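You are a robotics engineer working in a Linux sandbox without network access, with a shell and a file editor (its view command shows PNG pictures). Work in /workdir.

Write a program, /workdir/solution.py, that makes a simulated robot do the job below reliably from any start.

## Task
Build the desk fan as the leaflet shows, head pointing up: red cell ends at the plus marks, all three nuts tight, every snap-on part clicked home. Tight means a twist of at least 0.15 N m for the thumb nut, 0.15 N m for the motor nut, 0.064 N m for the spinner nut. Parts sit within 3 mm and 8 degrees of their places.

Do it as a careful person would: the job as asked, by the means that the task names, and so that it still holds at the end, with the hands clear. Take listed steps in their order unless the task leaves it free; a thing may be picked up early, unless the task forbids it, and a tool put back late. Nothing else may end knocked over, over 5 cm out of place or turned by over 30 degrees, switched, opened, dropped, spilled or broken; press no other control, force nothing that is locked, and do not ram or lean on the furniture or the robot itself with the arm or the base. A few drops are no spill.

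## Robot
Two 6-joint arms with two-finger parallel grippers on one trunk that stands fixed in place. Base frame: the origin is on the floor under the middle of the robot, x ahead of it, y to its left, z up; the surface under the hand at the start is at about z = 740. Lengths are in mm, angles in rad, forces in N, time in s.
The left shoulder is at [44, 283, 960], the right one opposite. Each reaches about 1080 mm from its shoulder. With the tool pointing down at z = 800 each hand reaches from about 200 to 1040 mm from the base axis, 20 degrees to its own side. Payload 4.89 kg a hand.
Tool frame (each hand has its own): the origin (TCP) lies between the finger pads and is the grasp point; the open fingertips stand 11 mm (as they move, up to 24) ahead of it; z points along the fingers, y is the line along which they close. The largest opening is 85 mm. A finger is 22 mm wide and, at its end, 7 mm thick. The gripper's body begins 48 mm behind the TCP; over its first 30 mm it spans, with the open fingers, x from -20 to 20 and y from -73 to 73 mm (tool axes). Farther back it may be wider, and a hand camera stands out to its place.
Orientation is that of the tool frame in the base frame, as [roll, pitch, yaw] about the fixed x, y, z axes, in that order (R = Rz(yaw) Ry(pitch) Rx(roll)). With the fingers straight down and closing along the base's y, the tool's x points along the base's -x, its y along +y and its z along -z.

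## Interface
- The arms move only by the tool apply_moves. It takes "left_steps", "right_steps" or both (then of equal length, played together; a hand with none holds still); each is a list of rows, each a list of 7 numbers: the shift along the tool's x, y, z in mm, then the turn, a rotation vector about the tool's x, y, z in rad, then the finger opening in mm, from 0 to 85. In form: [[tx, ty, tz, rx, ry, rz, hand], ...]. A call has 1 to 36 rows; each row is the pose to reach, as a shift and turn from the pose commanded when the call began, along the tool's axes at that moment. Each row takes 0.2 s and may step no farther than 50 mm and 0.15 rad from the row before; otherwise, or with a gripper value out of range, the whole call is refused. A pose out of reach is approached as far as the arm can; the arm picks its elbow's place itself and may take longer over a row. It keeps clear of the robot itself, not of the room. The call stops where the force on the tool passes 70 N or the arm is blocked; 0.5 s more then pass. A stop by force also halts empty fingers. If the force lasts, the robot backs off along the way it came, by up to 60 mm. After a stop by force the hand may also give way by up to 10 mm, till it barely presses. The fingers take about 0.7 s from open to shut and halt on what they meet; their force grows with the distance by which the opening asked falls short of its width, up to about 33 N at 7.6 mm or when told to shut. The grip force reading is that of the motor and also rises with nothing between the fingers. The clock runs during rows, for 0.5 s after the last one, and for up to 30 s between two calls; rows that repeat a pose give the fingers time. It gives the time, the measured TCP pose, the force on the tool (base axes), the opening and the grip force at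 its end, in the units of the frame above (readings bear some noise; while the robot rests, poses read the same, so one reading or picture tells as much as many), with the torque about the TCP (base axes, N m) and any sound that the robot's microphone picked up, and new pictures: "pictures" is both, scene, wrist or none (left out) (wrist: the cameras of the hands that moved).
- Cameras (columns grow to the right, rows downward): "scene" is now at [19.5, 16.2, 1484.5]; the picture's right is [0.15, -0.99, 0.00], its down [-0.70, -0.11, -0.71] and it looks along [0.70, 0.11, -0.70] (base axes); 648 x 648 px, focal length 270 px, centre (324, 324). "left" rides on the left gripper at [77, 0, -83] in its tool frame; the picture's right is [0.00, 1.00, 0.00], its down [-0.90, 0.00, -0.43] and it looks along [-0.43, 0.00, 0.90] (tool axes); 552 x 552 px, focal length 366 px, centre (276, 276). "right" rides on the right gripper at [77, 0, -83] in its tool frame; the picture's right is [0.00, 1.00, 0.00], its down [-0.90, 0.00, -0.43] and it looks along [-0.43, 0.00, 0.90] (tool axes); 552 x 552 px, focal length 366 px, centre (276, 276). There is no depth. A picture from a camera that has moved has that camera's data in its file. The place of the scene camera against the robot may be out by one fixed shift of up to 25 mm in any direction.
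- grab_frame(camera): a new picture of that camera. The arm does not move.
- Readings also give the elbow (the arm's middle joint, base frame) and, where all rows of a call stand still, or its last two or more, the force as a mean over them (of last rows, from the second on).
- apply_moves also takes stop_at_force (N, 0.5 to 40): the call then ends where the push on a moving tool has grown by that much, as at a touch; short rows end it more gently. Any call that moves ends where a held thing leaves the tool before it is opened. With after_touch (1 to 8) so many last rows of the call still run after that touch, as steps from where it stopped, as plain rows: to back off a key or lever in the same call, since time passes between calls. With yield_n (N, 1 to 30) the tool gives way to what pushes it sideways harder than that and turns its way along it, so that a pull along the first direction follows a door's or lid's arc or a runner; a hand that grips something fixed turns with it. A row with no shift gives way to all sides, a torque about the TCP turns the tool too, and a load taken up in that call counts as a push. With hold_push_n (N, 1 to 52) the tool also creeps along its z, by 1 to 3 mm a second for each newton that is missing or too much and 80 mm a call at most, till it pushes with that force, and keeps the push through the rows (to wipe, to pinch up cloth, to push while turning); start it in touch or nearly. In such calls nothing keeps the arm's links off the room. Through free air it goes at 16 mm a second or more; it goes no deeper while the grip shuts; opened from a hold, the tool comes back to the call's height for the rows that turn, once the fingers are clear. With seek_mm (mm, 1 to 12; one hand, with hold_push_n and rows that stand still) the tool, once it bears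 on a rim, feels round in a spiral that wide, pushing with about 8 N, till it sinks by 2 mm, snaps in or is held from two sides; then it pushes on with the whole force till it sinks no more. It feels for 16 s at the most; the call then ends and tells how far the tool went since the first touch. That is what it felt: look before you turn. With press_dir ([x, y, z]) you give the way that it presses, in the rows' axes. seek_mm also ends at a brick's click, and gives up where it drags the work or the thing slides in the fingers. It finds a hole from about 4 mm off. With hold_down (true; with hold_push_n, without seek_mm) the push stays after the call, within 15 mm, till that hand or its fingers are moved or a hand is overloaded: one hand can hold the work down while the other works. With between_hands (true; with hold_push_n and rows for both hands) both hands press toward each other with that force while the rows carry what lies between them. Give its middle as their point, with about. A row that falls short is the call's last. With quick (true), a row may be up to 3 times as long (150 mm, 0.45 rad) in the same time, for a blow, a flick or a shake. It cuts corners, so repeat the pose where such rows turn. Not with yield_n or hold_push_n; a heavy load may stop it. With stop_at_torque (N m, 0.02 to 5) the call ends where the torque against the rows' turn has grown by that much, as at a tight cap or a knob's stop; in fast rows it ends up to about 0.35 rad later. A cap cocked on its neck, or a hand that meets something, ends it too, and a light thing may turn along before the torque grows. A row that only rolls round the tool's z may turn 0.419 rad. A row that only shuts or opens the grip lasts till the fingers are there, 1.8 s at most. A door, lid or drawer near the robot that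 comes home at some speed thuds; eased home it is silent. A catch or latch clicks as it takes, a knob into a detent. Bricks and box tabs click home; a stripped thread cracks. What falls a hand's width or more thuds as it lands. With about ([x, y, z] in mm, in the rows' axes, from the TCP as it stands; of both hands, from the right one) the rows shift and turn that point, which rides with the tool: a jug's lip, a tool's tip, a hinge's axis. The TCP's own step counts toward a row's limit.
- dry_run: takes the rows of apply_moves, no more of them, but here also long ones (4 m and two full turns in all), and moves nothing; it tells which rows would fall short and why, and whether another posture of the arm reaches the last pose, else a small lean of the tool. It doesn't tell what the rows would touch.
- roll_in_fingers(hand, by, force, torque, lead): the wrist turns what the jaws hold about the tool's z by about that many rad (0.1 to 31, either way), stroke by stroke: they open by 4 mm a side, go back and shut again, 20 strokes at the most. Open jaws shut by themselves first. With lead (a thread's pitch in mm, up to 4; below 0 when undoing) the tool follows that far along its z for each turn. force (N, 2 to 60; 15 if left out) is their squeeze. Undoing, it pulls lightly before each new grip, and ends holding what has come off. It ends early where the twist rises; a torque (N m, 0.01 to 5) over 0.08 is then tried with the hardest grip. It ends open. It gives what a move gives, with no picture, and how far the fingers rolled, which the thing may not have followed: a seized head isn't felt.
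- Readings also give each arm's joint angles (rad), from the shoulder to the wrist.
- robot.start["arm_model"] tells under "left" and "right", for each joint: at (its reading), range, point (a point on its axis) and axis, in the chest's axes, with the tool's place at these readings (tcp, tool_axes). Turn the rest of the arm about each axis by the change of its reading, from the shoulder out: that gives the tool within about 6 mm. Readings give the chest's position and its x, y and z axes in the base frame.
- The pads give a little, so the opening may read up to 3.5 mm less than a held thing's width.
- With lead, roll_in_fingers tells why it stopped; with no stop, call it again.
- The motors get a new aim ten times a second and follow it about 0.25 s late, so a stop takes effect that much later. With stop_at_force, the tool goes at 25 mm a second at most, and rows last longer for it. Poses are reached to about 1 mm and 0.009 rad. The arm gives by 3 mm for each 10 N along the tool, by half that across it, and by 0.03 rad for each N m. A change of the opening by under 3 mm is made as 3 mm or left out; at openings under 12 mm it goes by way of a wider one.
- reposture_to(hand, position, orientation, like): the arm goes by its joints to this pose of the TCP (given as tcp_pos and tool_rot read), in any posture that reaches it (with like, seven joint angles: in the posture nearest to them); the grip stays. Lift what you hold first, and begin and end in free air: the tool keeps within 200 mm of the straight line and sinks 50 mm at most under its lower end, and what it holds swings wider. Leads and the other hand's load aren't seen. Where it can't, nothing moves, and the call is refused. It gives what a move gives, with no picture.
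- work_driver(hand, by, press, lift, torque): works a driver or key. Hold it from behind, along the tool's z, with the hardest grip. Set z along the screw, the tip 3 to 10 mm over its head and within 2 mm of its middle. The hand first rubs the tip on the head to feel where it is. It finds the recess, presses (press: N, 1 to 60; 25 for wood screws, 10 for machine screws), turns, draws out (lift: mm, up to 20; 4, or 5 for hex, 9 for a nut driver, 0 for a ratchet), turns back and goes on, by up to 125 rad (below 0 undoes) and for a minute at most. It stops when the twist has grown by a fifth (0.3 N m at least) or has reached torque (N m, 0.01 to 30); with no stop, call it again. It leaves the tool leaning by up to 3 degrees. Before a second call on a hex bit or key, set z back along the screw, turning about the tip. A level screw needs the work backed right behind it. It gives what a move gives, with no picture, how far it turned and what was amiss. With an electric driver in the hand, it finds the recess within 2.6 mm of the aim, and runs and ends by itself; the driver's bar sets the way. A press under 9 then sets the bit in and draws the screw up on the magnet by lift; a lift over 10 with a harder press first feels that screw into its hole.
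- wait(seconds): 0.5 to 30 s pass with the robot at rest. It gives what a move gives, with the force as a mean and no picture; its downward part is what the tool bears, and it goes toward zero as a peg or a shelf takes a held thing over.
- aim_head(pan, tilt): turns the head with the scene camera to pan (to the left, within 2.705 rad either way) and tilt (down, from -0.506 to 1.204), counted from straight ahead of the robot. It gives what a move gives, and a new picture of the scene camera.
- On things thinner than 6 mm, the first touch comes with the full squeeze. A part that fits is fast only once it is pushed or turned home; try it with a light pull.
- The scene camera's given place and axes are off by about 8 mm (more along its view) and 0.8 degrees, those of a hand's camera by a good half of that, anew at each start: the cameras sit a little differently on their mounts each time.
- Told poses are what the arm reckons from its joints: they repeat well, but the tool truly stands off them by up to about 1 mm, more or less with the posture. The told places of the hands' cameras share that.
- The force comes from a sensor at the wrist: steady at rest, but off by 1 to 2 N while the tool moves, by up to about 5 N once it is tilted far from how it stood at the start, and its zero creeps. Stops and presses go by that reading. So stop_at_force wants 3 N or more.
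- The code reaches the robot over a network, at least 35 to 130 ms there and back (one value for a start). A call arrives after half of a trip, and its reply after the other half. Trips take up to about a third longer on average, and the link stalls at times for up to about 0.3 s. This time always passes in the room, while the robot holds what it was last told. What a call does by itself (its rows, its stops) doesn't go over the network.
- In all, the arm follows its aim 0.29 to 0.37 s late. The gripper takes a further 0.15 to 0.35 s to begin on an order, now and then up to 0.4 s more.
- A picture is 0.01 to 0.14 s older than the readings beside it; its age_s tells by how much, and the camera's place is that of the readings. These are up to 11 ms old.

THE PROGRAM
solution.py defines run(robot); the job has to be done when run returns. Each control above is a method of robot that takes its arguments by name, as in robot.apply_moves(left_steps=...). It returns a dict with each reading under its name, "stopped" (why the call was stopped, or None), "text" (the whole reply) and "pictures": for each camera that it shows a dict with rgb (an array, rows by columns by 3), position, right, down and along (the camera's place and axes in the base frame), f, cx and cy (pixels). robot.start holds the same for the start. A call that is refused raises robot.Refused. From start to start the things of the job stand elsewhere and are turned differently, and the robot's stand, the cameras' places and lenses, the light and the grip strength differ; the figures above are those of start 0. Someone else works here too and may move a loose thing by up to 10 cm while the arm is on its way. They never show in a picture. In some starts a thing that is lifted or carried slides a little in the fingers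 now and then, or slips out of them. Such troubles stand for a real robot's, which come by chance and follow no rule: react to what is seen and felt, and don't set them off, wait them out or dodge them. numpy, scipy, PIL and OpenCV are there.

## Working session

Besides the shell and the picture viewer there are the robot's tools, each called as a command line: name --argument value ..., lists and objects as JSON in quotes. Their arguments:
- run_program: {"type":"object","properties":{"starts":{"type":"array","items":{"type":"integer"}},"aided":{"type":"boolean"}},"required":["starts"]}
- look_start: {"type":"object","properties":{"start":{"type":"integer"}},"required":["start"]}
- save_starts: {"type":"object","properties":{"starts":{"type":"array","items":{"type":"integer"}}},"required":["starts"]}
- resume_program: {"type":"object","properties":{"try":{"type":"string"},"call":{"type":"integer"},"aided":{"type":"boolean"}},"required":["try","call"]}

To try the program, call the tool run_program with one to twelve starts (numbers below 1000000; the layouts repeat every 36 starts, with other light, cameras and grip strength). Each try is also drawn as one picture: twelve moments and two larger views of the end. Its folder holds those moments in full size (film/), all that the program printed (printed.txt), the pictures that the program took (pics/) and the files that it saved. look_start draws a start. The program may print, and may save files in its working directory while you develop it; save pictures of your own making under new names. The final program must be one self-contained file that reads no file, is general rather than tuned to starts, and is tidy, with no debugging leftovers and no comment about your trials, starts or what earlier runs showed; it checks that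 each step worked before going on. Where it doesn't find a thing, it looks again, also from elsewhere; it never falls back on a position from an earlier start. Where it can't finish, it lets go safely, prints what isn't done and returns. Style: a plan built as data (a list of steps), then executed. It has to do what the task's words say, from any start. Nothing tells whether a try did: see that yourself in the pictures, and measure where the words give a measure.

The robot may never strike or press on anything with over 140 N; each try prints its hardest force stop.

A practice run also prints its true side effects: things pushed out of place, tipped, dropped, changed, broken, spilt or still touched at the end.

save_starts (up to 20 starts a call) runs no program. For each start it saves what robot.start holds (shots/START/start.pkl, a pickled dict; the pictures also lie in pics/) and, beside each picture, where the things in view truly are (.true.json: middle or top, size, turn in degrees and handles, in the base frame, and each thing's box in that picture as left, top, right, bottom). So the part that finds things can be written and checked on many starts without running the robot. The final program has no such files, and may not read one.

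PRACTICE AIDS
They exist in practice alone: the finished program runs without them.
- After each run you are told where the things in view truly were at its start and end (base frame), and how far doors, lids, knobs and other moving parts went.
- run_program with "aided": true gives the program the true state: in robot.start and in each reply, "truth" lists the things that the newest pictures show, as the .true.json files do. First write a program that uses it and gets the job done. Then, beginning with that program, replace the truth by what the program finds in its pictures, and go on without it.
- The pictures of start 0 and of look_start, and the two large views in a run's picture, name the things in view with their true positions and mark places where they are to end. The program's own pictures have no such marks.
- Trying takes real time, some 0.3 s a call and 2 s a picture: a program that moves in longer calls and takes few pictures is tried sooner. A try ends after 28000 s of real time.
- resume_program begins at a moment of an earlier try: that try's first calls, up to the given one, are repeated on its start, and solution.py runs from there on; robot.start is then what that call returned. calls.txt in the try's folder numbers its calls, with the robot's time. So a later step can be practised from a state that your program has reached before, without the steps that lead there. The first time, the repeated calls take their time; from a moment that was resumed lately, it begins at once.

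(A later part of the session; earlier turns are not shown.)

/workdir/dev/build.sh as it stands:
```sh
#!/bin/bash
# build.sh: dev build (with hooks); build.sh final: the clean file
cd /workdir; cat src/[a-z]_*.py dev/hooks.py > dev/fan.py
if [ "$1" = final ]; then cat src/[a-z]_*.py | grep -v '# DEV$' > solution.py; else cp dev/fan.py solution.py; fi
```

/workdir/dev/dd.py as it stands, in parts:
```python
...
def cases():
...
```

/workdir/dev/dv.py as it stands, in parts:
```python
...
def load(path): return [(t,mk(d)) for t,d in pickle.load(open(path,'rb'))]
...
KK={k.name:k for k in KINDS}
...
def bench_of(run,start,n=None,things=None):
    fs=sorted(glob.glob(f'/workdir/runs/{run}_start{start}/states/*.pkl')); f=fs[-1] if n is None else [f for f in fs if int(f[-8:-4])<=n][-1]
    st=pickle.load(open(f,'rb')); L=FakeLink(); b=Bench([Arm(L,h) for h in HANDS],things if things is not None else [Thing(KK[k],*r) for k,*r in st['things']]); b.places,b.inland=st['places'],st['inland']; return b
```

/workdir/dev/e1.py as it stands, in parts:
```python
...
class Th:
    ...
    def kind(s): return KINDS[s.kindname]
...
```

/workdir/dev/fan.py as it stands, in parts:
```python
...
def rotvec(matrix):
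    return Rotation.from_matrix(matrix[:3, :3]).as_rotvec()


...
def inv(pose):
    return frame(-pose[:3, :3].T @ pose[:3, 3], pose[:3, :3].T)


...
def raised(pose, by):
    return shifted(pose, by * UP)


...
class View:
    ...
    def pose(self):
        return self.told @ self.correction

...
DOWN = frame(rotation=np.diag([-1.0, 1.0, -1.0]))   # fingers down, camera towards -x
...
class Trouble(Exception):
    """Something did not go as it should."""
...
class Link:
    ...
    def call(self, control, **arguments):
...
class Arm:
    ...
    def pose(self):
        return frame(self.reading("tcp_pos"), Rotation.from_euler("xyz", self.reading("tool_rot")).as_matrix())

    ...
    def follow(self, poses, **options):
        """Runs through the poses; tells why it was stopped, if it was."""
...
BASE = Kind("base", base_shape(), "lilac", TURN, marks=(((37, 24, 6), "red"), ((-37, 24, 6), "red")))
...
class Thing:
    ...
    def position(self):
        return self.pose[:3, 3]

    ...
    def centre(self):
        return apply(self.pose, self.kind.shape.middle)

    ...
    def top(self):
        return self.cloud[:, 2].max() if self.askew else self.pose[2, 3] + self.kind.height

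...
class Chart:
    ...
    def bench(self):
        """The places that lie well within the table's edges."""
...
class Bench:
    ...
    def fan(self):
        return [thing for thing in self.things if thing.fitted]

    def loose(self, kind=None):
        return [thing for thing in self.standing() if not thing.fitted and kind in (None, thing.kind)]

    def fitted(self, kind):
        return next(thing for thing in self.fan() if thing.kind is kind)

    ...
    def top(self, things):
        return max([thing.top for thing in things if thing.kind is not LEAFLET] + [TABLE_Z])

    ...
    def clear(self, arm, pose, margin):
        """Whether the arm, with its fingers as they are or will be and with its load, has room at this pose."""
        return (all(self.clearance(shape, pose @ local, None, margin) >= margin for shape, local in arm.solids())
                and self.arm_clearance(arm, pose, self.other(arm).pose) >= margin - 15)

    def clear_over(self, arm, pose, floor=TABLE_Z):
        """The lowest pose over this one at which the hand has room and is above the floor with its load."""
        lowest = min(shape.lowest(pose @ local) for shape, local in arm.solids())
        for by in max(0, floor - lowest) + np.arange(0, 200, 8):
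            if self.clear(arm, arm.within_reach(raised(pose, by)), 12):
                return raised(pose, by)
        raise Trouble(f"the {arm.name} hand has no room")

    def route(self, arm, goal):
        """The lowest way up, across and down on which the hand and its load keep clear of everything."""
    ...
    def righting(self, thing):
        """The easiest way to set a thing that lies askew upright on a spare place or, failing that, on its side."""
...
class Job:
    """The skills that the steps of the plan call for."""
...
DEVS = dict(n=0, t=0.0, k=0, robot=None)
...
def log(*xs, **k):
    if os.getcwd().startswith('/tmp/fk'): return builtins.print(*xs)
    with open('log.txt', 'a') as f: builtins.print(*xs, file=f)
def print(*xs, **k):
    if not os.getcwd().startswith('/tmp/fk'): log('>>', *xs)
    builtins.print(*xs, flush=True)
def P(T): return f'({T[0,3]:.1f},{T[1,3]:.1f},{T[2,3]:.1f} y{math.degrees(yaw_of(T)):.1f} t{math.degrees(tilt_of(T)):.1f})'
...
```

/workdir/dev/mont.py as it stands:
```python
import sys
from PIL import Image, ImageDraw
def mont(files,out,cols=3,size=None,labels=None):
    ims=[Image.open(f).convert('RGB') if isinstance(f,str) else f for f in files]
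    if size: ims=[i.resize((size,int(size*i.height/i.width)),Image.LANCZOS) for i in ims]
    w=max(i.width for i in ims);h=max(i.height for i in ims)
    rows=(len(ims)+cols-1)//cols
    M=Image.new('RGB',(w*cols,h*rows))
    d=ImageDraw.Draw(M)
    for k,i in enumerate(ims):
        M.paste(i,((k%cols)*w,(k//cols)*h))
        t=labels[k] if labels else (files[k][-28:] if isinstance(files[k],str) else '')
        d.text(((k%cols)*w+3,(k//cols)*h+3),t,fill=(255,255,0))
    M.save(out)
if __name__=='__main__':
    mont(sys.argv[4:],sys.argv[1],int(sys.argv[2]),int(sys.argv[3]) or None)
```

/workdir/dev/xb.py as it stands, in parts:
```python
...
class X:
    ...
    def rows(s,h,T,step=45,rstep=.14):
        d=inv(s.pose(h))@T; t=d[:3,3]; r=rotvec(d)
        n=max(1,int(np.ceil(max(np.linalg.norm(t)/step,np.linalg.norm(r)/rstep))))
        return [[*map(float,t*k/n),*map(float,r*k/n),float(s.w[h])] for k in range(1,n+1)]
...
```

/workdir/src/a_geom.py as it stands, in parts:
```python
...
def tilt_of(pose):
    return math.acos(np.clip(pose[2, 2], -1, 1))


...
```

```bash
cd /workdir && cat dev/fake.py | head -120; cat dev/drop.py; cat dev/hooks.py; cat dev/dd.py
```

```text
# kinematic dry run with ideal perception
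import sys,time,os; sys.path.insert(0,'/workdir/dev')
import dv, fan
from fan import *
os.makedirs('/tmp/fk',exist_ok=True); os.chdir('/tmp/fk')
K={k.name:k for k in KINDS}
class R:
    class Refused(Exception): pass
    def __init__(s):
        s.T={'left':upright(509,234,998)@DOWN,'right':upright(568,-180,990)@DOWN}; s.w={'left':85,'right':85}; s.t=0; s.tz=0; s.strokes=0; s.start=s.rep(); s.pics=0
    def rep(s,stopped=None,text=''):
        d=dict(stopped=stopped,text=text,t=s.t)
        for h in HANDS: d.update({h+'_tcp_pos':s.T[h][:3,3],h+'_tool_rot':Rotation.from_matrix(s.T[h][:3,:3]).as_euler('xyz'),h+'_gripper_width':s.w[h],h+'_force':[0,0,0],h+'_ft_torque':[0,0,s.tz]})
        return d
    def wait(s,seconds): s.t+=seconds; return s.rep()
    def grab_frame(s,camera):
        s.pics+=1; T=s.T[camera]@frame((77,0,-83),np.array([[0,1,0],[-.9,0,-.43],[-.43,0,.9]]).T)
        return dict(s.rep(),pictures={camera:dict(rgb=np.zeros((552,552,3),np.uint8),f=366,cx=276,cy=276,position=T[:3,3],right=T[:3,0],down=T[:3,1],along=T[:3,2])})
    def apply_moves(s,left_steps=None,right_steps=None,**o):
        st=None; text=''
        for h,rows in (('left',left_steps),('right',right_steps)):
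            if rows is None: continue
            assert 1<=len(rows)<=36,len(rows); last=np.eye(4)
            for r in rows:
                T=frame(r[:3],rot(r[3:6])); d,a=gap(last,T); only=d<1e-6 and abs(r[3])+abs(r[4])<1e-9
                assert d<=50 and a<=(.419 if only else .15),(d,a); last=T
                p=JOB.arms[h=='right'].posture(s.T[h]@T)
                if p.stretch>STRETCH+6 or abs(p.roll)>3.03: print('   !!! posture',p.stretch,p.roll)
            s.T[h]=s.T[h]@last; s.t+=.2*len(rows)+.5
            if rows[-1][6]>0: s.w[h]=rows[-1][6]; s.tz=0
            elif s.w[h]>0 and not JOB.arms[h=='right'].load: s.w[h]=WIDTH[0] if s.w[h]<80 else 0
            if o.get('stop_at_torque'):
                s.strokes+=1
                if s.strokes%5==0: st='torque'
            elif len(rows)==4 and abs(rows[0][5])>.02 and o: s.tz+=.03
            if o.get('hold_push_n')==20: text='heard: snap'
        return s.rep(st,text)
WIDTH=[0]
def ideal(shape,pose,*a,**k): return Fit(pose,.9,100,np.zeros(6))
fan.refine=ideal; fan.search=lambda shape,poses,views,leeway,blockers=(),tries=3,expected=None: ideal(shape,poses[len(poses)//2] if expected is None else expected)
fan.edge_scores=lambda s,p,*a:np.ones(len(p)); fan.merit_of=lambda *a:.9; fan.best_turn=lambda kind,fit,*a: fit; fan.camera_from_pads=lambda v:(np.eye(4),.9); fan.camera_from_turns=lambda v,s,p:(np.eye(4),ideal(s,p[0])); fan.keep_views=lambda *a:None; fan.traced=lambda s,p,v,b:s
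fan.find_things=lambda chart,wanted,known:[Thing(K[k],T) for k,T in pickle.load(open(f'/workdir/dev/found{N}.pkl','rb'))] if not known else []
_m=Bench.map_table; Bench.map_table=lambda s,c:_m(s,Chart(dv.survey(N),*TABLE_CORNERS))
_t=Job.grasp
def take(s,c): WIDTH[0]=c.width; _t(s,c)
Job.grasp=take
_i=Job.__init__
def init(s,r):
    global JOB; JOB=s; _i(s,r)
Job.__init__=init
_n=fan.note; fan.note=lambda *x: _n(*x) if x[0] in ('set down','presser') or (x[0]=='take' and (V or float(x[3].split()[3])>5)) else None
V=len(sys.argv)==2
if not V: fan.checkpoint=lambda *a:None
for N in map(int,sys.argv[1:]):
    t0=time.process_time(); DEVS['n']=0; r=R(); print('#### start',N); run(r); print(f't {r.t:.0f} calls {DEVS["n"]} pics {r.pics} cpu {time.process_time()-t0:.0f}')


# ---- dev: drop every part once and keep the views
STAGE = {4: 'speed board', 5: 'deck', 18: 'speed knob', 17: 'yoke', 11: 'thumb nut', 6: 'motor guard', 1: 'first pivot cap', 7: 'motor', 19: 'rotor'}
def drop_at(arm, poses, cut):
    poses = (poses + poses[-1:] * 4)[:cut + 4]; first = max(0, len(poses) - 20)
    if first: arm.follow(poses[:first])
    back = inv(arm.pose); rows = []
    for k, p in enumerate(poses[first:]):
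        s = back @ p; rows.append([*map(float, s[:3, 3]), *map(float, rotvec(s)), float(min(85, arm.width + 16)) if first + k >= cut else 0.0])
    thing, arm.load, arm.asked = arm.load, None, float(min(85, arm.width + 16))
    arm.link.call('apply_moves', **{arm.name + '_steps': rows}); arm.link.call('wait', seconds=1.5)
    thing.pose, thing.lost = poses[min(cut + 1, len(poses) - 1)] @ arm.grip, True
    return thing
def run(robot):
    cv2.setNumThreads(1); robot = Logged(robot); job = Job(robot); bench, eyes = job.bench, job.eyes
    start = int(os.getcwd().split('start')[-1]); rng = np.random.default_rng(start); left, failures = list(PLAN), Counter()
    while left[0].name != STAGE.get(start, 'ballast') and failures[left[0]] < 3:
        step = left[0]; checkpoint(job, step)
        try: step.skill(job, *step.arguments); left.pop(0)
        except Trouble as trouble:
            print(f"{step.name}: {trouble}."); failures[step] += 1
            with reporting(): job.recover()
    job.link.call('aim_head', pan=2.6, tilt=0.0); checkpoint(job, left[0])
    seat = left[0].arguments[0]; todo = [t for t in bench.loose() if t.kind.grips]
    todo.sort(key=lambda t: -9 * (t.kind is seat.kind) + rng.random() + (t.kind.radius > 50))
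    for thing in todo:
        if DEVS['t'] > 1650: break
        try:
            if thing not in bench.things: continue
            own = thing.kind is seat.kind; base = bench.fitted(BASE)
            places = seat.places(bench) if own else [upright(*base.position[:2], bench.top(bench.fan()) + 2, y) for y in ANY_YAW[::3]]
            choice = bench.choose([thing], places, fitting=False)
            if not choice: log('no choice', thing.kind.name); continue
            arm = choice.arm; job.take(choice)
            poses = bench.route(arm, bench.clear_over(arm, choice.place @ inv(arm.grip), bench.top(bench.loose() + bench.fan()) + 10))
            cut = len(poses) if own else int(rng.integers(2, max(3, len(poses) - 2)))
            drop_at(arm, poses, cut); place = thing.position[:2].copy()
            views = eyes.look_down(arm, place, max(TABLE_Z + 210, bench.top(bench.fan()) + 90)); keep_views('drop_' + thing.kind.name, views)
            L = [t for t in DEVS['truth'] if t['name'] == TNAME.get(thing.kind.name, thing.kind.name) and not any(o.kind is thing.kind and o is not thing and math.dist(o.position[:2], t['centre'][:2]) < 14 for o in bench.things)]
            t = min(L, key=lambda t: math.dist(t['centre'][:2], place), default=None)
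            log('DROP', DEVS['n'], thing.kind.name, P(thing.pose), f'{cut}/{len(poses)}', t and (t['centre'], t['yaw'], t['tilt']), len(DEVS['truth']))
            if t and t['centre'][2] > 730:
                views = eyes.look_down(arm, t['centre'], t['centre'][2] + 100); keep_views('near_' + thing.kind.name, views)
            thing.pose, thing.lost = (upright(*t['centre'][:2], t['centre'][2] - thing.kind.height / 2, math.radians(t['yaw'])) if t else upright(*place, TABLE_Z)), False
            thing.kind = Kind('dropped ' + thing.kind.name, thing.kind.shape, thing.kind.colour, thing.kind.period, (), thing.kind.marks)
        except Trouble as trouble:
            print(f"drop {thing.kind.name}: {trouble}.")
            with reporting(): job.recover()
_ts = Eyes.take_stock; _mi = Bench.missing
def _missing(s):
    m = _mi(s)
    for t in s.things:
        if t.kind.name.startswith('dropped'): m = [k for i, k in enumerate(m) if i != next((j for j, q in enumerate(m) if q.name == t.kind.name[8:]), -1)]
    return m
Bench.missing = _missing
Eyes.take_stock = lambda s, views, things, corners: _ts(s, views, [t for t in things if not t.kind.name.startswith('dropped')], corners)


# ---- dev hooks (never in the final file)
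import pickle, time, os, json, resource
np.set_printoptions(precision=2, suppress=True, linewidth=200)
DEVS = dict(n=0, t=0.0, k=0, robot=None)
import builtins
def log(*xs, **k):
    if os.getcwd().startswith('/tmp/fk'): return builtins.print(*xs)
    with open('log.txt', 'a') as f: builtins.print(*xs, file=f)
def print(*xs, **k):
    if not os.getcwd().startswith('/tmp/fk'): log('>>', *xs)
    builtins.print(*xs, flush=True)
def P(T): return f'({T[0,3]:.1f},{T[1,3]:.1f},{T[2,3]:.1f} y{math.degrees(yaw_of(T)):.1f} t{math.degrees(tilt_of(T)):.1f})'
def delta(T, fit): return f'{(fit.pose-T)[:3,3]} r{np.degrees(rotvec(fit.pose[:3,:3]@T[:3,:3].T)).round(1)} s{fit.share:.2f}/{fit.count}'
def forces(a): return f'F{a.reading("force")} T{a.reading("ft_torque")}'
def note(*xs):
    out, last = [], None
    for x in xs:
        if isinstance(x, Thing): out.append(x.kind.name + P(x.pose)); last = x
        elif isinstance(x, Fit): out.append(delta(last.pose, x))
        elif isinstance(x, np.ndarray) and x.shape == (4, 4): out.append(P(x))
        elif isinstance(x, (float, np.floating)): out.append(f'{x:.2f}')
        else: out.append(str(x))
    log(f'  [{DEVS["n"]}]', *out)
TNAME={'base':'round fan base','ballast':'steel ballast','cell':'long cell','deck':'base deck','yoke':'fan yoke','motor':'large motor','rotor':'large rotor','push pin':'guard rivet'}
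def true_of(kind, pose):
    c = apply(pose, (0, 0, kind.height / 2)); L = [t for t in DEVS.get('truth') or [] if t['name'] == TNAME.get(kind.name, kind.name)]
    return (min(L, key=lambda t: np.linalg.norm(t['centre'] - c)) if L else None), c
def truly(arm, grip):
    t, c = true_of(arm.load.kind, arm.pose @ grip)
    return f"TRUE{(arm.pose[:3,:3].T @ (t['centre'] - c)).round(1)} t{t['tilt']}/{math.degrees(tilt_of(arm.pose @ grip)):.0f} y{math.degrees(wrap(math.radians(t['yaw']) - yaw_of(arm.pose @ grip), math.pi / 2)):.0f}" if t else ''
def truly_seated(thing, pose):
    t, c = true_of(thing.kind, pose)
    return f"TRUE{(t['centre'] - c).round(1)} z{t['centre'][2]:.0f} t{t['tilt']}" if t else ''
def keep_views(tag, views, arm=None):
    os.makedirs('views', exist_ok=True)
    pickle.dump([(tag, dict(jpg=cv2.imencode('.png', v.rgb)[1], f=v.f, centre=v.centre, told=v.told, tool=v.tool, opening=v.opening, correction=v.correction,
                            grip=v.riders[1][1] if len(v.riders) > 1 else None)) for v in views] + [('things', DEVS['things'](), DEVS.get('truth'), arm and (arm.pose, arm.grip))], open(f'views/{DEVS["n"]:04d}_{tag.replace(" ","_")}.pkl', 'wb'))
class Logged:
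    def __init__(s, robot): s._r = robot; s.start = robot.start; s.Refused = robot.Refused; DEVS['robot'] = s
    def __getattr__(s, name):
        f = getattr(s._r, name)
        def g(**kw):
            r = f(**kw); DEVS['n'] += 1; DEVS['t'] = r.get('t', DEVS['t'])
            ex = [l for l in r['text'].split('\n') if l and not l.startswith(('t:', 'left_', 'right_', 'chest', 'head pan')) and 'by as much as was asked' not in l and 'joints allow' not in l] if name != 'grab_frame' else []
            if ex: log(f'  [{DEVS["n"]}] !', ' | '.join(ex)[:300], flush=True)
            if r.get('truth'): DEVS['truth'] = r['truth']
            return r
        return g
def dump_things(job): return [(t.kind.name, t.pose, t.fitted, t.fast, t.lost, t.askew) for t in job.bench.things]
SEATS = list(dict.fromkeys(a for s in PLAN for a in s.arguments if isinstance(a, Seat)))
def checkpoint(job, step):
    T = job.bench.things; DEVS['things'] = lambda: dump_things(job)
    st = dict(truth=DEVS.get('truth'), n=DEVS['n'], step=step.name, things=dump_things(job), places=job.bench.places, inland=job.bench.inland,
              arms=[(a.correction, a.asked) for a in job.arms], silence={k.name: v - job.link.clicks for k, v in job.silence.items()}, seated={SEATS.index(s): T.index(t) for s, t in job.seated.items()})
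    os.makedirs('states', exist_ok=True); pickle.dump(st, open(f'states/{DEVS["n"]:04d}.pkl', 'wb'))
    log(f'== {step.name} @{DEVS["n"]} t={DEVS["t"]:.0f} cpu={time.process_time():.0f} mem={resource.getrusage(0).ru_maxrss>>10} {time.strftime("%H:%M")}', flush=True)
def restore(job):
    if not os.path.exists('/workdir/dev/resume.txt') or job.link.reply.get('t', 0) < 1: return None
    st = pickle.load(open(open('/workdir/dev/resume.txt').read().strip(), 'rb')); K = {k.name: k for k in KINDS}; DEVS['n'] = st['n']
    job.bench.things = [Thing(K[k], *r) for k, *r in st['things']]; job.bench.places, job.bench.inland = st['places'], st['inland']
    for a, (c, asked) in zip(job.arms, st['arms']): a.correction, a.asked = c, asked
    job.silence = {K[k]: v for k, v in st.get('silence', {}).items()}
    job.seated = {SEATS[i]: job.bench.things[j] for i, j in st['seated'].items()}
    return PLAN[[s.name for s in PLAN].index(st['step']):]
from dv import *
import re, ast
def cases():
    out=[]
    for f in sorted(glob.glob('/workdir/runs/015_start*/log.txt')):
        st=int(f.split('start')[1].split('/')[0])
        for l in open(f):
            m=re.match(r'DROP (\d+) (.*?) \(([-0-9.]+),([-0-9.]+),([-0-9.]+) y([-0-9.]+) t([-0-9.]+)\) (\d+)/(\d+) (.*) (\d+)$',l.strip())
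            if m:
                t=ast.literal_eval(m[10]); n=int(m[1])
                near=[int(g.split('/')[-1][:4]) for g in sorted(glob.glob(f'/workdir/runs/015_start{st}/views/*_near_*.pkl'))]
                near=[k for k in near if n<k<n+12]
                out.append(dict(start=st,n=n,kind=m[2],release=np.array([float(m[3]),float(m[4]),float(m[5])]),truth=t,near=near[0] if near else None))
    return out
def kept2(run,start,n):
    f=sorted(glob.glob(f'/workdir/runs/{run}_start{start}/views/{n:04d}_*.pkl'))[0]; L=pickle.load(open(f,'rb')); V=[]
    for t,d in L[:-1]:
        d['rgb']=cv2.imdecode(d['jpg'],-1); v=mk(d); V.append(v)
    T=[]
    for k,*r in L[-1][1]:
        t=Thing(KK[k.replace('dropped ','')],*r); t.dropped=k.startswith('dropped'); T.append(t)
    return V,T,L[-1][2]
```

```bash
cd /workdir && dev/build.sh && (timeout 500 python dev/fake.py 0 1 > /tmp/f0.txt 2>&1 & timeout 500 python dev/fake.py 2 4 > /tmp/f1.txt 2>&1; wait); tail -n 30 /tmp/f0.txt | cut -c1-220; tail -n 30 /tmp/f1.txt | cut -c1-220
```

```text
  [410] ! heard: snap
  [411] ! heard: snap
  [703] presser left (829.3,118.8,902.6 y134.2 t170.3) 50.55
  [704] presser right (657.4,123.5,901.3 y179.2 t150.2) 50.55
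  [705] presser left (829.3,118.8,902.6 y134.2 t170.3) 50.55
  [706] presser right (657.4,123.5,901.3 y179.2 t150.2) 50.55
  [714] ! heard: snap
  [715] ! heard: snap
  [757] ! heard: snap
The fan is built.
t 1360 calls 767 pics 185 cpu 52
#### start 1
  [151] ! heard: snap
  [178] ! heard: snap
  [206] ! heard: snap
  [395] presser left (633.0,274.2,890.9 y-115.1 t170.3) 57.33
  [396] presser right (646.8,96.6,889.7 y-85.1 t150.2) 57.33
  [397] presser left (633.0,274.2,890.9 y-115.1 t170.3) 57.33
  [398] presser right (646.8,96.6,889.7 y-85.1 t150.2) 57.33
  [406] ! heard: snap
  [407] ! heard: snap
  [713] presser left (552.7,178.3,901.8 y-175.1 t150.2) 68.81
  [714] presser right (723.9,195.3,903.0 y-130.1 t170.3) 68.81
  [715] presser left (552.7,178.3,901.8 y-175.1 t150.2) 68.81
  [716] presser right (723.9,195.3,903.0 y-130.1 t170.3) 68.81
  [724] ! heard: snap
  [725] ! heard: snap
  [767] ! heard: snap
The fan is built.
t 1382 calls 777 pics 193 cpu 106
  [422] ! heard: snap
  [423] ! heard: snap
  [722] presser left (620.2,-28.5,901.7 y179.3 t150.2) 57.90
  [723] presser right (792.3,-28.3,902.9 y-135.7 t170.3) 57.90
  [724] presser left (620.2,-28.5,901.7 y179.3 t150.2) 57.90
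  [725] presser right (792.3,-28.3,902.9 y-135.7 t170.3) 57.90
  [733] ! heard: snap
  [734] ! heard: snap
  [769] ! heard: snap
The fan is built.
t 1382 calls 779 pics 193 cpu 61
#### start 4
  [151] ! heard: snap
  [178] ! heard: snap
  [205] ! heard: snap
  [400] presser left (598.0,218.5,891.0 y-123.4 t170.3) 57.33
  [401] presser right (585.8,40.7,889.7 y-93.4 t150.2) 57.33
  [402] presser left (598.0,218.5,891.0 y-123.4 t170.3) 57.33
  [403] presser right (585.8,40.7,889.7 y-93.4 t150.2) 57.33
  [411] ! heard: snap
  [412] ! heard: snap
  [718] presser left (504.6,135.3,901.8 y176.6 t150.2) 72.90
  [719] presser right (676.4,127.2,903.1 y-138.4 t170.3) 72.90
  [720] presser left (504.6,135.3,901.8 y176.6 t150.2) 72.90
  [721] presser right (676.4,127.2,903.1 y-138.4 t170.3) 72.90
  [729] ! heard: snap
  [730] ! heard: snap
  [772] ! heard: snap
The fan is built.
t 1370 calls 782 pics 196 cpu 58
```

```bash
cd /workdir && cat dev/hunt2.py dev/hh.sh; cat dev/dv.py | head -60; grep -c . /tmp/f0.txt; grep -v "heard\|presser" /tmp/f0.txt /tmp/f1.txt | cut -c1-200
```

```text
from dd import *
import time
def verdict(K, pose, truth):
    c = apply(pose, (0, 0, K.height / 2)); d = np.linalg.norm(c - truth[0]); dt = abs(math.degrees(tilt_of(pose)) - truth[2]) if K is not CELL else 0
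    return d, dt
which, part, parts = sys.argv[1], int(sys.argv[2]), int(sys.argv[3]); kinds = sys.argv[4].split(',') if len(sys.argv) > 4 else None; out = {}
SKIP={(1,442),(5,437),(6,426),(5,337),(17,433)}
for c in [c for c in sorted(cases(), key=lambda c: c['kind']) if c['near'] and (not kinds or c['kind'] in kinds) and (which!='far' or (c['start'],c['n']) not in SKIP)][part::parts]:
    t0 = time.time(); V, T, _ = kept2('015', c['start'], c['n'] if which == 'far' else c['near']); K = KK[c['kind']]
    B = bench_of('015', c['start'], things=T); lost = next(t.pose for t in T if t.lost)
    H = Hunt(K, V, [t for t in T if not t.lost], B.places)
    J = H.finds(*((lost, 200) if which == 'far' else (frame(np.array(c['truth'][0]) + [5, -4, 0], lost[:3, :3]) @ frame(-K.shape.middle), 12 + .3 * K.radius)))
    vs = [verdict(K, j[1], c['truth']) for j in J]
    ok = [d < 5 and dt < 20 for d, dt in vs]; close = [d < 8 + .3 * K.radius for d, dt in vs]
    out[c['start'], c['n']] = J; wrong = max([j[0] for j, cl in zip(J, close) if not cl], default=0)
    print(f"{'OK ' if ok[0] else 'pos' if close[0] else 'BAD'} {c['kind']:12} {c['start']:2}/{c['n']} t{c['truth'][2]:<3} z{c['truth'][0][2]:.0f} d{vs[0][0]:.1f} dt{vs[0][1]:.0f} m{J[0][0]:.2f} w{wrong:.2f}", 
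          f"| right #{ok.index(True)} m{J[ok.index(True)][0]:.2f}" if any(ok) and not ok[0] else '', f'{time.time() - t0:.0f}s', flush=True)
pickle.dump(out, open(f'/tmp/hunt_{which}_{part}.pkl', 'wb'))
#!/bin/bash
cd /workdir/dev; export OMP_NUM_THREADS=1 OPENBLAS_NUM_THREADS=1
python3 ${PY:-hunt2.py} $1 0 2 "${@:2}" > /tmp/h0.txt 2>&1 & python3 ${PY:-hunt2.py} $1 1 2 "${@:2}" > /tmp/h1.txt 2>&1; wait
cat /tmp/h0.txt /tmp/h1.txt | cut -c1-3 | sort | uniq -c | tr '\n' ' '; echo;  cat /tmp/h0.txt /tmp/h1.txt | grep -v ^OK | cut -c1-120 | sort -k2,3
import sys,pickle; sys.path.insert(0,'/workdir/dev')
from fan import *
from PIL import Image, ImageDraw
from mont import mont
np.set_printoptions(precision=2, suppress=True, linewidth=170)
def mk(d):
    t=d['told']; p=dict(rgb=d['rgb'],f=d['f'],cx=d['centre'][0]+.5,cy=d['centre'][1]+.5,right=t[:3,0],down=t[:3,1],along=t[:3,2],position=t[:3,3])
    return View(p,d['tool'],d['opening'],d['correction'])
def load(path): return [(t,mk(d)) for t,d in pickle.load(open(path,'rb'))]
def survey(n): return [v for t,v in load(f'/workdir/runs/009_start{n}/views.pkl')]
CAM={'left':frame([-0.98,-.33,7],rot([-6.5e-3,1.5e-3,13.3e-3])),'right':frame([.9,.5,13.7],rot([5.5e-3,-7.5e-3,1.1e-3]))}
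def shots(r):
    from xb import MOUNT
    out=[]
    for i,p in enumerate(pickle.load(open(f'/workdir/runs/{r}_start3/shots.pkl','rb'))):
        h=p.get('hand','left' if i<33 else 'right'); v=View(p,np.eye(4),p['widths'][h] if 'widths' in p else 85,CAM[h]); v.tool=v.told@inv(MOUNT); out.append((p['name'],v))
    return out
def P(T): return f'({T[0,3]:.1f},{T[1,3]:.1f},{T[2,3]:.1f}) yaw {math.degrees(yaw_of(T)):.1f} tilt {math.degrees(tilt_of(T)):.1f}'
def overlay(view,items,S=2,gamma=1):
    im=Image.fromarray((255*(view.rgb/255.)**gamma).astype(np.uint8)).resize((552*S,552*S),Image.LANCZOS); d=ImageDraw.Draw(im)
    for shape,pose,col in items:
        pts,_,_=visible_edges(view,shape,pose,[])
        for u,v in (view.project(apply(pose,pts))+.5)*S: d.ellipse([u-1,v-1,u+1,v+1],fill=col)
    return im
def ortho(v,pose,z,half,res=.2,gamma=1):
    g=np.arange(-half,half,res); X,Y=np.meshgrid(g,-g); px=v.project(apply(pose,np.stack([X,Y,0*X+z],-1))).astype(np.float32)
    im=Image.fromarray((255*(cv2.remap(v.rgb,px[...,0],px[...,1],cv2.INTER_CUBIC)/255.)**gamma).astype(np.uint8)); d=ImageDraw.Draw(im)
    for k in range(-int(half//10)*10,int(half),10):
        u=(k+half)/res; d.line([u,0,u,8],fill='yellow'); d.text((u+2,8),str(k),fill='yellow'); w=(half-k)/res; d.line([0,w,8,w],fill='yellow'); d.text((10,w-5),str(k),fill='yellow')
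    return im
import glob
KK={k.name:k for k in KINDS}
def kept(run,start,n):
    f=sorted(glob.glob(f'/workdir/runs/{run}_start{start}/views/{n:04d}_*.pkl'))[0]; L=pickle.load(open(f,'rb')); V=[]
    for t,d in L[:-1]:
        d['rgb']=cv2.imdecode(d['jpg'],-1); v=mk(d); v.grip=d['grip']; V.append(v)
    kept.extra=L[-1][2:]
    return V,[Thing(KK[k],*r) for k,*r in L[-1][1]]
def crop(v,items,centre,half=150,S=3,gamma=1):
    im=overlay(v,items,S,gamma); u,w=(v.project(np.array(centre,float))+.5)*S; return im.crop((int(u-half*S),int(w-half*S),int(u+half*S),int(w+half*S)))
def row(ims,path,cols=None):
    cols=cols or len(ims); w,h=max(i.width for i in ims),max(i.height for i in ims); M=Image.new('RGB',(w*cols,h*-(-len(ims)//cols)))
    for k,i in enumerate(ims): M.paste(i,(k%cols*w,k//cols*h))
    M.save('/workdir/view/'+path)
class FakeLink:
    def __init__(s):
        s.reply={}
        for h,y in (('left',480),('right',-480)): s.reply.update({h+'_tcp_pos':[380,y,1020],h+'_tool_rot':[math.pi,0,math.pi],h+'_gripper_width':85})
def bench_of(run,start,n=None,things=None):
    fs=sorted(glob.glob(f'/workdir/runs/{run}_start{start}/states/*.pkl')); f=fs[-1] if n is None else [f for f in fs if int(f[-8:-4])<=n][-1]
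    st=pickle.load(open(f,'rb')); L=FakeLink(); b=Bench([Arm(L,h) for h in HANDS],things if things is not None else [Thing(KK[k],*r) for k,*r in st['things']]); b.places,b.inland=st['places'],st['inland']; return b
39
/tmp/f0.txt:#### start 0
/tmp/f0.txt:  [233] set down motor nut(610.0,270.0,736.0 y0.0 t0.0)
/tmp/f0.txt:The fan is built.
/tmp/f0.txt:t 1360 calls 767 pics 185 cpu 52
/tmp/f0.txt:#### start 1
/tmp/f0.txt:The fan is built.
/tmp/f0.txt:t 1382 calls 777 pics 193 cpu 106
/tmp/f1.txt:#### start 2
/tmp/f1.txt:The fan is built.
/tmp/f1.txt:t 1382 calls 779 pics 193 cpu 61
/tmp/f1.txt:#### start 4
/tmp/f1.txt:The fan is built.
/tmp/f1.txt:t 1370 calls 782 pics 196 cpu 58
```

```bash
cd /workdir && cat > dev/rt.py <<'EOF'
from dd import *
import time
J={}
for p in (0,1): J.update(pickle.load(open(f'/tmp/hunt_near_{p}.pkl','rb')))
part,parts=int(sys.argv[1]),int(sys.argv[2]); kinds=sys.argv[3].split(',') if len(sys.argv)>3 else None
for c in [c for c in sorted(cases(),key=lambda c:c['kind']) if (c['start'],c['n']) in J and (not kinds or c['kind'] in kinds)][part::parts]:
    f=sorted(glob.glob(f"/workdir/runs/015_start{c['start']}/views/{c['near']:04d}_*.pkl"))[0]; L=pickle.load(open(f,'rb'))
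    T=[Thing(KK[k.replace('dropped ','')],*r) for k,*r in L[-1][1] if not k.startswith('dropped')]
    B=bench_of('015',c['start'],things=T); th=next(t for t in T if t.lost); th.lost=False; th.merit,th.pose=J[c['start'],c['n']][0]; th.askew=not th.stands
    if not th.askew: continue
    t0=time.process_time(); ch=B.righting(th); dt=time.process_time()-t0
    s=f"{c['kind']:12} {c['start']:2}/{c['n']} t{math.degrees(tilt_of(th.pose)):3.0f} z{c['truth'][0][2]:.0f} fan{math.dist(th.centre[:2],B.fitted(BASE).position[:2]):4.0f} x{th.centre[0]:.0f} m{th.merit:.2f} {dt:4.1f}s "
    print(('OK  '+s+f'c{ch.cost:.0f}/{ch.taking:.0f} w{ch.width} slants {math.degrees(tilt_of(th.pose@ch.hold@DOWN)):.0f}->{math.degrees(tilt_of(ch.place@ch.hold@DOWN)):.0f} rest {math.degrees(tilt_of(ch.place)):.0f}') if ch else 'NO  '+s,flush=True)
EOF
cd dev; export OMP_NUM_THREADS=1 OPENBLAS_NUM_THREADS=1; ls -la /tmp/hunt_near_*; (timeout 560 python rt.py 0 2 > /tmp/r0.txt 2>&1 & timeout 560 python rt.py 1 2 > /tmp/r1.txt 2>&1; wait); cat /tmp/r0.txt /tmp/r1.txt | sort -k2,3 | cut -c1-130
```

```text
-rw-r--r-- 1 agent agent 145034 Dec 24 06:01 /tmp/hunt_near_0.pkl
-rw-r--r-- 1 agent agent 147925 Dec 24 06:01 /tmp/hunt_near_1.pkl
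OK  ballast       0/75 t  1 z756 fan  43 x786 m0.68 17.1s c7/5 w32 slants 1->0 rest 0
OK  ballast       2/75 t  0 z756 fan  44 x751 m0.63 20.8s c7/6 w32 slants 9->9 rest 0
OK  ballast       3/75 t  1 z756 fan  42 x765 m0.72 23.1s c7/5 w32 slants 9->9 rest 0
OK  cell          0/152 t 11 z749 fan 240 x760 m0.57  1.7s c8/7 w18.2 slants 30->27 rest 0
OK  cell          0/352 t 10 z762 fan 381 x670 m0.60  0.3s c3/2 w64.6 slants 1->9 rest 0
OK  cell          2/231 t 87 z749 fan 299 x612 m0.56  0.2s c7/6 w64.6 slants 33->54 rest 0
OK  cell          2/410 t  4 z762 fan  27 x709 m0.53  8.5s c8/7 w18.2 slants 4->0 rest 0
OK  cell          3/152 t161 z762 fan  34 x708 m0.61  1.6s c29/28 w18.2 slants 34->63 rest 90
OK  deck          2/511 t 28 z780 fan 105 x669 m0.63  0.5s c3/2 w43.8 slants 10->18 rest 0
OK  deck          5/208 t  0 z778 fan   0 x748 m0.53  1.3s c3/1 w43.8 slants 0->0 rest 0
NO  domed guard   6/629 t180 z759 fan 244 x903 m0.73  0.2s 
NO  domed guard   7/612 t173 z762 fan 193 x713 m0.53  0.2s 
NO  domed guard  19/739 t180 z759 fan 299 x949 m0.69  0.2s 
OK  domed guard   0/480 t 25 z787 fan  28 x755 m0.44  0.6s c3/2 w36.8 slants 16->9 rest 0
OK  domed guard   2/486 t 26 z788 fan 284 x767 m0.79  0.5s c3/2 w36.8 slants 17->9 rest 0
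OK  domed guard   3/426 t 26 z788 fan 219 x796 m0.88  0.5s c3/2 w36.8 slants 17->9 rest 0
OK  domed guard   4/461 t 25 z787 fan  27 x607 m0.56  0.6s c3/2 w36.8 slants 16->9 rest 0
OK  domed guard  17/558 t 32 z793 fan 212 x796 m0.84  0.5s c4/2 w36.8 slants 5->27 rest 0
OK  hub plug      1/517 t 48 z842 fan  30 x664 m0.67  5.0s c6/4 w38.2 slants 12->36 rest 0
OK  hub plug      2/332 t 14 z774 fan  54 x760 m0.53  1.1s c3/2 w38.2 slants 5->9 rest 0
OK  hub plug      6/526 t 78 z851 fan   2 x772 m0.42  0.4s c5/4 w38.2 slants 42->36 rest 0
OK  hub plug     11/382 t 83 z758 fan  84 x615 m0.41  1.0s c7/6 w38.2 slants 47->36 rest 0
OK  hub plug     17/382 t  0 z782 fan  63 x807 m0.59  1.2s c3/2 w38.2 slants 0->0 rest 0
OK  hub plug     18/339 t179 z748 fan 220 x922 m0.76  0.4s c24/23 w38.2 slants 27->63 rest 90
OK  hub plug     19/637 t 18 z864 fan  52 x873 m0.52  3.5s c7/5 w38.2 slants 14->18 rest 0
OK  motor         2/307 t 80 z770 fan  54 x737 m0.42  2.0s c8/7 w32 slants 35->45 rest 0
OK  motor         3/375 t 95 z774 fan  51 x756 m0.47  3.0s c17/15 w32 slants 41->63 rest 0
OK  motor         4/258 t 91 z773 fan  62 x647 m0.41  1.2s c17/16 w6 slants 46->45 rest 0
OK  motor         5/311 t 92 z752 fan  98 x726 m0.42 19.8s c26/24 w6 slants 22->18 rest 90
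NO  motor         6/552 t 89 z756 fan 283 x1034 m0.35  0.2s 
OK  motor         7/474 t  0 z853 fan   1 x668 m0.51  2.1s c3/1 w6 slants 0->0 rest 0
OK  motor        18/364 t 91 z752 fan 107 x800 m0.54  3.4s c10/9 w32 slants 19->58 rest 14
OK  motor guard   2/536 t  9 z800 fan  67 x685 m0.66  0.7s c3/1 w39.6 slants 0->9 rest 0
OK  motor guard   3/477 t  9 z776 fan 119 x681 m0.45  0.5s c2/1 w39.6 slants 9->0 rest 0
OK  motor guard   5/487 t 16 z831 fan  19 x752 m0.51  0.6s c2/1 w39.6 slants 7->9 rest 0
OK  motor guard   6/376 t  0 z845 fan   0 x772 m0.70  0.6s c2/1 w39.6 slants 0->0 rest 0
OK  motor guard  18/465 t 24 z824 fan  32 x768 m0.43  0.5s c3/1 w39.6 slants 15->9 rest 0
NO  motor nut     4/180 t 23 z764 fan  42 x612 m0.65  6.2s 
OK  motor nut     0/378 t180 z749 fan 147 x841 m0.71  0.7s c21/20 w49 slants 45->45 rest 90
OK  motor nut     1/492 t180 z749 fan 107 x744 m0.61  3.1s c22/20 w49 slants 27->63 rest 90
OK  motor nut     5/259 t 12 z794 fan   4 x749 m0.73  0.6s c3/2 w49 slants 12->0 rest 0
OK  motor nut     6/451 t152 z846 fan  24 x765 m0.64  0.7s c18/17 w49 slants 35->27 rest 90
OK  motor nut    18/314 t179 z749 fan 139 x908 m0.73  0.5s c21/20 w49 slants 54->36 rest 90
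NO  pivot cap     0/277 t170 z761 fan  56 x767 m0.65  0.6s 
OK  pivot cap     0/252 t179 z748 fan 226 x962 m0.78  0.2s c24/23 w15.5 slants 36->54 rest 90
OK  pivot cap     1/416 t  0 z866 fan  86 x646 m0.57  1.5s c4/3 w41.2 slants 0->0 rest 0
OK  pivot cap     1/442 t  5 z866 fan  83 x645 m0.47  0.4s c3/2 w41.2 slants 5->0 rest 0
OK  pivot cap     2/127 t179 z748 fan 287 x939 m0.74  0.1s c21/20 w15.5 slants 36->54 rest 90
OK  pivot cap     2/384 t 85 z748 fan 138 x786 m0.54  0.1s c7/6 w41.2 slants 31->54 rest 0
OK  pivot cap     3/227 t103 z774 fan  45 x769 m0.45  0.4s c19/18 w41.2 slants 10->18 rest 90
OK  pivot cap     3/253 t 92 z754 fan  38 x728 m0.58  0.5s c20/19 w41.2 slants 38->40 rest 14
OK  pivot cap     4/349 t 76 z774 fan  42 x633 m0.42  1.4s c11/10 w41.2 slants 23->54 rest 0
OK  pivot cap     5/234 t 95 z748 fan 104 x766 m0.49  0.2s c16/15 w41.2 slants 23->58 rest 14
OK  pivot cap     5/337 t 69 z748 fan 115 x835 m0.49  0.8s c13/11 w41.2 slants 25->31 rest 14
OK  pivot cap     6/501 t 76 z838 fan  21 x777 m0.34  0.7s c10/8 w41.2 slants 29->54 rest 0
OK  pivot cap     6/578 t156 z840 fan  33 x773 m0.40  0.6s c20/19 w41.2 slants 12->54 rest 90
OK  pivot cap    17/433 t 88 z761 fan  78 x836 m0.53  0.6s c34/33 w15.5 slants 52->36 rest 0
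OK  pivot cap    18/440 t 89 z761 fan 137 x885 m0.65  0.1s c6/5 w15.5 slants 44->45 rest 0
NO  push pin      1/567 t179 z830 fan   7 x644 m0.67 14.1s 
NO  push pin      4/206 t 89 z752 fan  23 x612 m0.47  3.2s 
OK  push pin      0/202 t180 z751 fan 390 x551 m0.73  1.0s c22/21 w13 slants 63->27 rest 90
OK  push pin      1/467 t120 z830 fan  32 x635 m0.62  6.5s c36/35 w13 slants 18->18 rest 90
OK  push pin      2/179 t 88 z746 fan  96 x680 m0.58  0.6s c8/6 w13 slants 25->63 rest 0
OK  push pin      2/358 t 89 z752 fan  20 x694 m0.51  1.9s c19/18 w13 slants 26->63 rest 0
OK  push pin      3/323 t 87 z753 fan 171 x703 m0.68  1.6s c8/7 w13 slants 42->45 rest 0
OK  push pin      4/400 t 89 z746 fan 126 x618 m0.59  4.1s c12/11 w13 slants 26->63 rest 0
OK  push pin      5/412 t179 z751 fan 113 x668 m0.70  1.0s c22/21 w13 slants 63->27 rest 90
OK  push pin      5/437 t179 z751 fan 120 x686 m0.69  1.1s c24/23 w13 slants 54->36 rest 90
OK  push pin      6/401 t156 z833 fan  27 x784 m0.44  1.9s c20/18 w13 slants 40->27 rest 90
OK  push pin      6/426 t104 z833 fan  30 x753 m0.52  3.4s c9/8 w13 slants 41->63 rest 0
OK  push pin     11/433 t 88 z746 fan 102 x614 m0.65  5.9s c10/9 w13 slants 25->63 rest 0
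OK  push pin     11/458 t 87 z746 fan 204 x889 m0.67  0.3s c6/5 w13 slants 42->45 rest 0
OK  push pin     17/356 t148 z752 fan  78 x793 m0.49  3.1s c22/21 w13 slants 24->36 rest 90
OK  push pin     17/483 t 88 z746 fan 212 x647 m0.68  0.3s c7/5 w13 slants 43->45 rest 0
OK  push pin     18/390 t179 z751 fan  80 x785 m0.53  1.2s c25/24 w13 slants 28->63 rest 90
OK  push pin     18/415 t 89 z746 fan 238 x785 m0.69  0.3s c7/6 w13 slants 35->54 rest 0
OK  push pin     19/688 t 89 z746 fan 324 x654 m0.63  0.3s c7/6 w13 slants 44->45 rest 0
OK  push pin     19/713 t176 z751 fan  97 x861 m0.34  1.1s c27/26 w13 slants 58->36 rest 90
OK  rotor         0/429 t  5 z755 fan 294 x850 m0.45  0.7s c3/1 w28 slants 5->0 rest 0
NO  rotor         1/644 t180 z751 fan 220 x619 m0.50  0.2s 
OK  rotor         2/435 t 27 z785 fan  61 x718 m0.65  0.7s c3/2 w28 slants 9->18 rest 0
OK  rotor         4/435 t  6 z757 fan 312 x744 m0.82  0.7s c3/2 w28 slants 6->0 rest 0
OK  rotor         5/539 t  7 z756 fan 135 x707 m0.71  0.5s c2/1 w28 slants 2->9 rest 0
NO  rotor        19/611 t135 z864 fan  30 x835 m0.22  0.2s 
NO  speed board   0/327 t110 z747 fan 117 x833 m0.47  1.4s 
NO  speed board   3/100 t120 z756 fan  51 x766 m0.49  3.2s 
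OK  speed board   4/154 t  1 z767 fan  43 x549 m0.28  5.4s c3/2 w6 slants 1->0 rest 0
OK  speed knob    4/323 t 84 z752 fan 140 x720 m0.64  0.3s c7/6 w24 slants 30->54 rest 0
OK  speed knob   18/236 t  0 z782 fan  43 x750 m0.75  3.3s c3/2 w24 slants 0->0 rest 0
OK  spinner nut   0/101 t178 z748 fan  98 x734 m0.69  4.1s c25/23 w25.4 slants 27->63 rest 90
OK  spinner nut   3/126 t 89 z759 fan 229 x670 m0.35  3.7s c20/19 w25.4 slants 17->58 rest 14
OK  spinner nut   4/232 t 28 z757 fan 175 x566 m0.50  9.0s c10/8 w25.4 slants 10->18 rest 0
OK  spinner nut   5/387 t 74 z761 fan 178 x696 m0.45  2.6s c13/12 w25.4 slants 2->58 rest 14
OK  spinner nut  18/262 t  1 z781 fan  54 x810 m0.53  8.9s c4/3 w25.4 slants 1->0 rest 0
OK  thumb nut     0/404 t  2 z760 fan  46 x699 m0.44 10.1s c6/4 w29.6 slants 2->0 rest 0
OK  thumb nut     2/282 t172 z763 fan  51 x667 m0.67  5.1s c30/29 w29.6 slants 22->63 rest 90
OK  thumb nut    11/304 t179 z781 fan  48 x740 m0.70  6.1s c29/28 w29.6 slants 37->54 rest 90
OK  thumb nut    17/408 t  1 z781 fan  43 x724 m0.68  5.9s c4/3 w29.6 slants 1->0 rest 0
OK  thumb nut    18/288 t177 z781 fan  59 x759 m0.71  8.9s c25/24 w29.6 slants 42->45 rest 90
OK  yoke         17/306 t  0 z823 fan   1 x761 m0.72  0.2s c2/1 w16 slants 0->0 rest 0
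```

```bash
cd /workdir && cat dev/build.sh; cat > dev/drop2.py <<'EOF'


# ---- dev: drop some parts once inside the real plan
def drop_at(arm, poses, cut):
    poses = (poses + poses[-1:] * 4)[:cut + 4]; first = max(0, len(poses) - 20)
    if first: arm.follow(poses[:first])
    back = inv(arm.pose); rows = []
    for k, p in enumerate(poses[first:]):
        s = back @ p; rows.append([*map(float, s[:3, 3]), *map(float, rotvec(s)), float(min(85, arm.width + 16)) if first + k >= cut else 0.0])
    thing, arm.load, arm.asked = arm.load, None, float(min(85, arm.width + 16))
    arm.link.call('apply_moves', **{arm.name + '_steps': rows}); arm.link.call('wait', seconds=1.5)
    thing.pose, thing.lost = poses[min(cut + 1, len(poses) - 1)] @ arm.grip, True
    return thing
_START = int(os.getcwd().split('start')[-1]) if 'start' in os.getcwd() else 0; _rng = np.random.default_rng(_START)
_DROPS = DROPS.get(_START, '').split(',')
_fetch = Job.fetch
def _fetch2(job, seat):
    arm, local = _fetch(job, seat); bench = job.bench
    if seat.kind.name in _DROPS:
        _DROPS.remove(seat.kind.name); place = bench.fitted(seat.parent).pose @ local
        poses = bench.route(arm, bench.clear_over(arm, raised(place @ inv(arm.grip), seat.entry + 9), bench.top(bench.loose() + bench.fan()) + 10))
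        cut = int(_rng.integers(1, len(poses) + 1)); thing = drop_at(arm, poses, cut)
        log('DROP', DEVS['n'], thing.kind.name, P(thing.pose), f'{cut}/{len(poses)}'); job.eyes.fan_views.clear()
        raise Trouble(f"the {thing.kind.name} was dropped for practice")
    return arm, local
Job.fetch = _fetch2
EOF
cat > /tmp/drops.py <<'EOF'


DROPS = {0: 'cell,speed knob,pivot cap,push pin', 1: 'ballast,thumb nut,motor,hub plug', 2: 'speed board,yoke,motor nut,spinner nut',
         3: 'deck,pivot cap,rotor,push pin', 4: 'cell,motor guard,motor,domed guard', 5: 'speed knob,thumb nut,spinner nut,push pin',
         6: 'ballast,pivot cap,motor nut,hub plug', 7: 'speed board,deck,motor,push pin', 8: 'cell,yoke,pivot cap,rotor',
         9: 'speed knob,motor guard,motor nut,hub plug', 10: 'cell,thumb nut,motor,spinner nut', 11: 'speed board,pivot cap,domed guard,push pin'}
EOF
cat /tmp/drops.py dev/drop2.py > /tmp/extra.py; cat dev/fan.py /tmp/extra.py > solution.py; python -c "import ast;ast.parse(open('/workdir/solution.py').read())"; ls dev/resume.txt; cd dev; OMP_NUM_THREADS=1 timeout 500 python t2.py 0 4 8 2>&1 | tail -n 12 | cut -c1-200
```

```text
#!/bin/bash
# build.sh: dev build (with hooks); build.sh final: the clean file
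cd /workdir; cat src/[a-z]_*.py dev/hooks.py > dev/fan.py
if [ "$1" = final ]; then cat src/[a-z]_*.py | grep -v '# DEV$' > solution.py; else cp dev/fan.py solution.py; fi
start 0 22 of 22 24.5s []
Traceback (most recent call last):
  File "/workdir/dev/t2.py", line 14, in <module>
    rv=sorted(t.rivals)[::-1]; rv=[r for r in rv if r[1]!=t.kind.name][:2]
              ^^^^^^^^
AttributeError: 'Thing' object has no attribute 'rivals'ls: cannot access 'dev/resume.txt': No such file or directory
```

```bash
cd /workdir/dev && cat t2.py
```

```text
import sys,time; sys.path.insert(0,'/workdir/dev')
from dv import *
cv2.setNumThreads(1)
TT=pickle.load(open('/workdir/dev/truth9.pkl','rb'))
NAME={'base':'round fan base','ballast':'steel ballast','cell':'long cell','deck':'base deck','yoke':'fan yoke','motor':'large motor','rotor':'large rotor','push pin':'guard rivet'}
for n in map(int,sys.argv[1:]):
    V=survey(n); t0=time.process_time(); wanted=[k for k in KINDS for _ in range(k.count)]
    F=find_things(Chart(V,(390,-640),(1220,820)),wanted,[]); print('start',n,len(F),'of',len(wanted),f'{time.process_time()-t0:.1f}s', [k.name for k in KINDS if sum(t.kind is k for t in F)<k.count])
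    for t in F:
        c=[x for x in TT[n] if x['name']==NAME.get(t.kind.name,t.kind.name)]; e=''; bad=False
        if len(c)==t.kind.count:
            x=min(c,key=lambda x:np.linalg.norm(x['centre'][:2]-t.position[:2])); d=t.position-[*x['centre'][:2],x['foot_top_z'][0]]
            dy=math.degrees(wrap(yaw_of(t.pose)-math.radians(x['yaw']),t.kind.period)) if t.kind.period else 0; e=f'err {d} {dy:.0f}'; bad=np.linalg.norm(d)>(6 if t.kind is ROTOR else 4) or abs(dy)>6
        rv=sorted(t.rivals)[::-1]; rv=[r for r in rv if r[1]!=t.kind.name][:2]
        if bad or t.merit<.5 or (rv and rv[0][0]>t.merit-.15) or len(sys.argv)==2: print(f'  {"BAD" if bad else "   "} {t.kind.name:12}',P(t.pose),f'{t.merit:.2f}',e,[(float(a),b) for a,b in rv])
    pickle.dump([(t.kind.name,t.pose) for t in F],open(f'/workdir/dev/found{n}.pkl','wb'))
```

```bash
cd /workdir/dev && sed -i 's/^        rv=sorted(t.rivals).*/        rv=[]/; s/if bad or t.merit<.5 or/if bad or/' t2.py && export OMP_NUM_THREADS=1; (timeout 550 python t2.py 0 1 2 4 5 6 > /tmp/a0.txt 2>&1 & timeout 550 python t2.py 7 8 9 10 11 12 > /tmp/a1.txt 2>&1; wait); cat /tmp/a0.txt /tmp/a1.txt | cut -c1-160
```

```text
start 0 22 of 22 25.5s []
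start 1 22 of 22 17.4s []
start 2 22 of 22 23.3s []
start 4 22 of 22 22.9s []
start 5 22 of 22 18.8s []
start 6 22 of 22 18.5s []
start 7 22 of 22 17.7s []
start 8 22 of 22 18.8s []
start 9 22 of 22 18.7s []
start 10 22 of 22 18.1s []
  BAD cell         (756.0,381.0,744.2) yaw -176.0 tilt 7.6 0.00 err [-1.01 -0.02  4.18] -0 []
start 11 22 of 22 20.0s []
start 12 22 of 22 18.8s []
```

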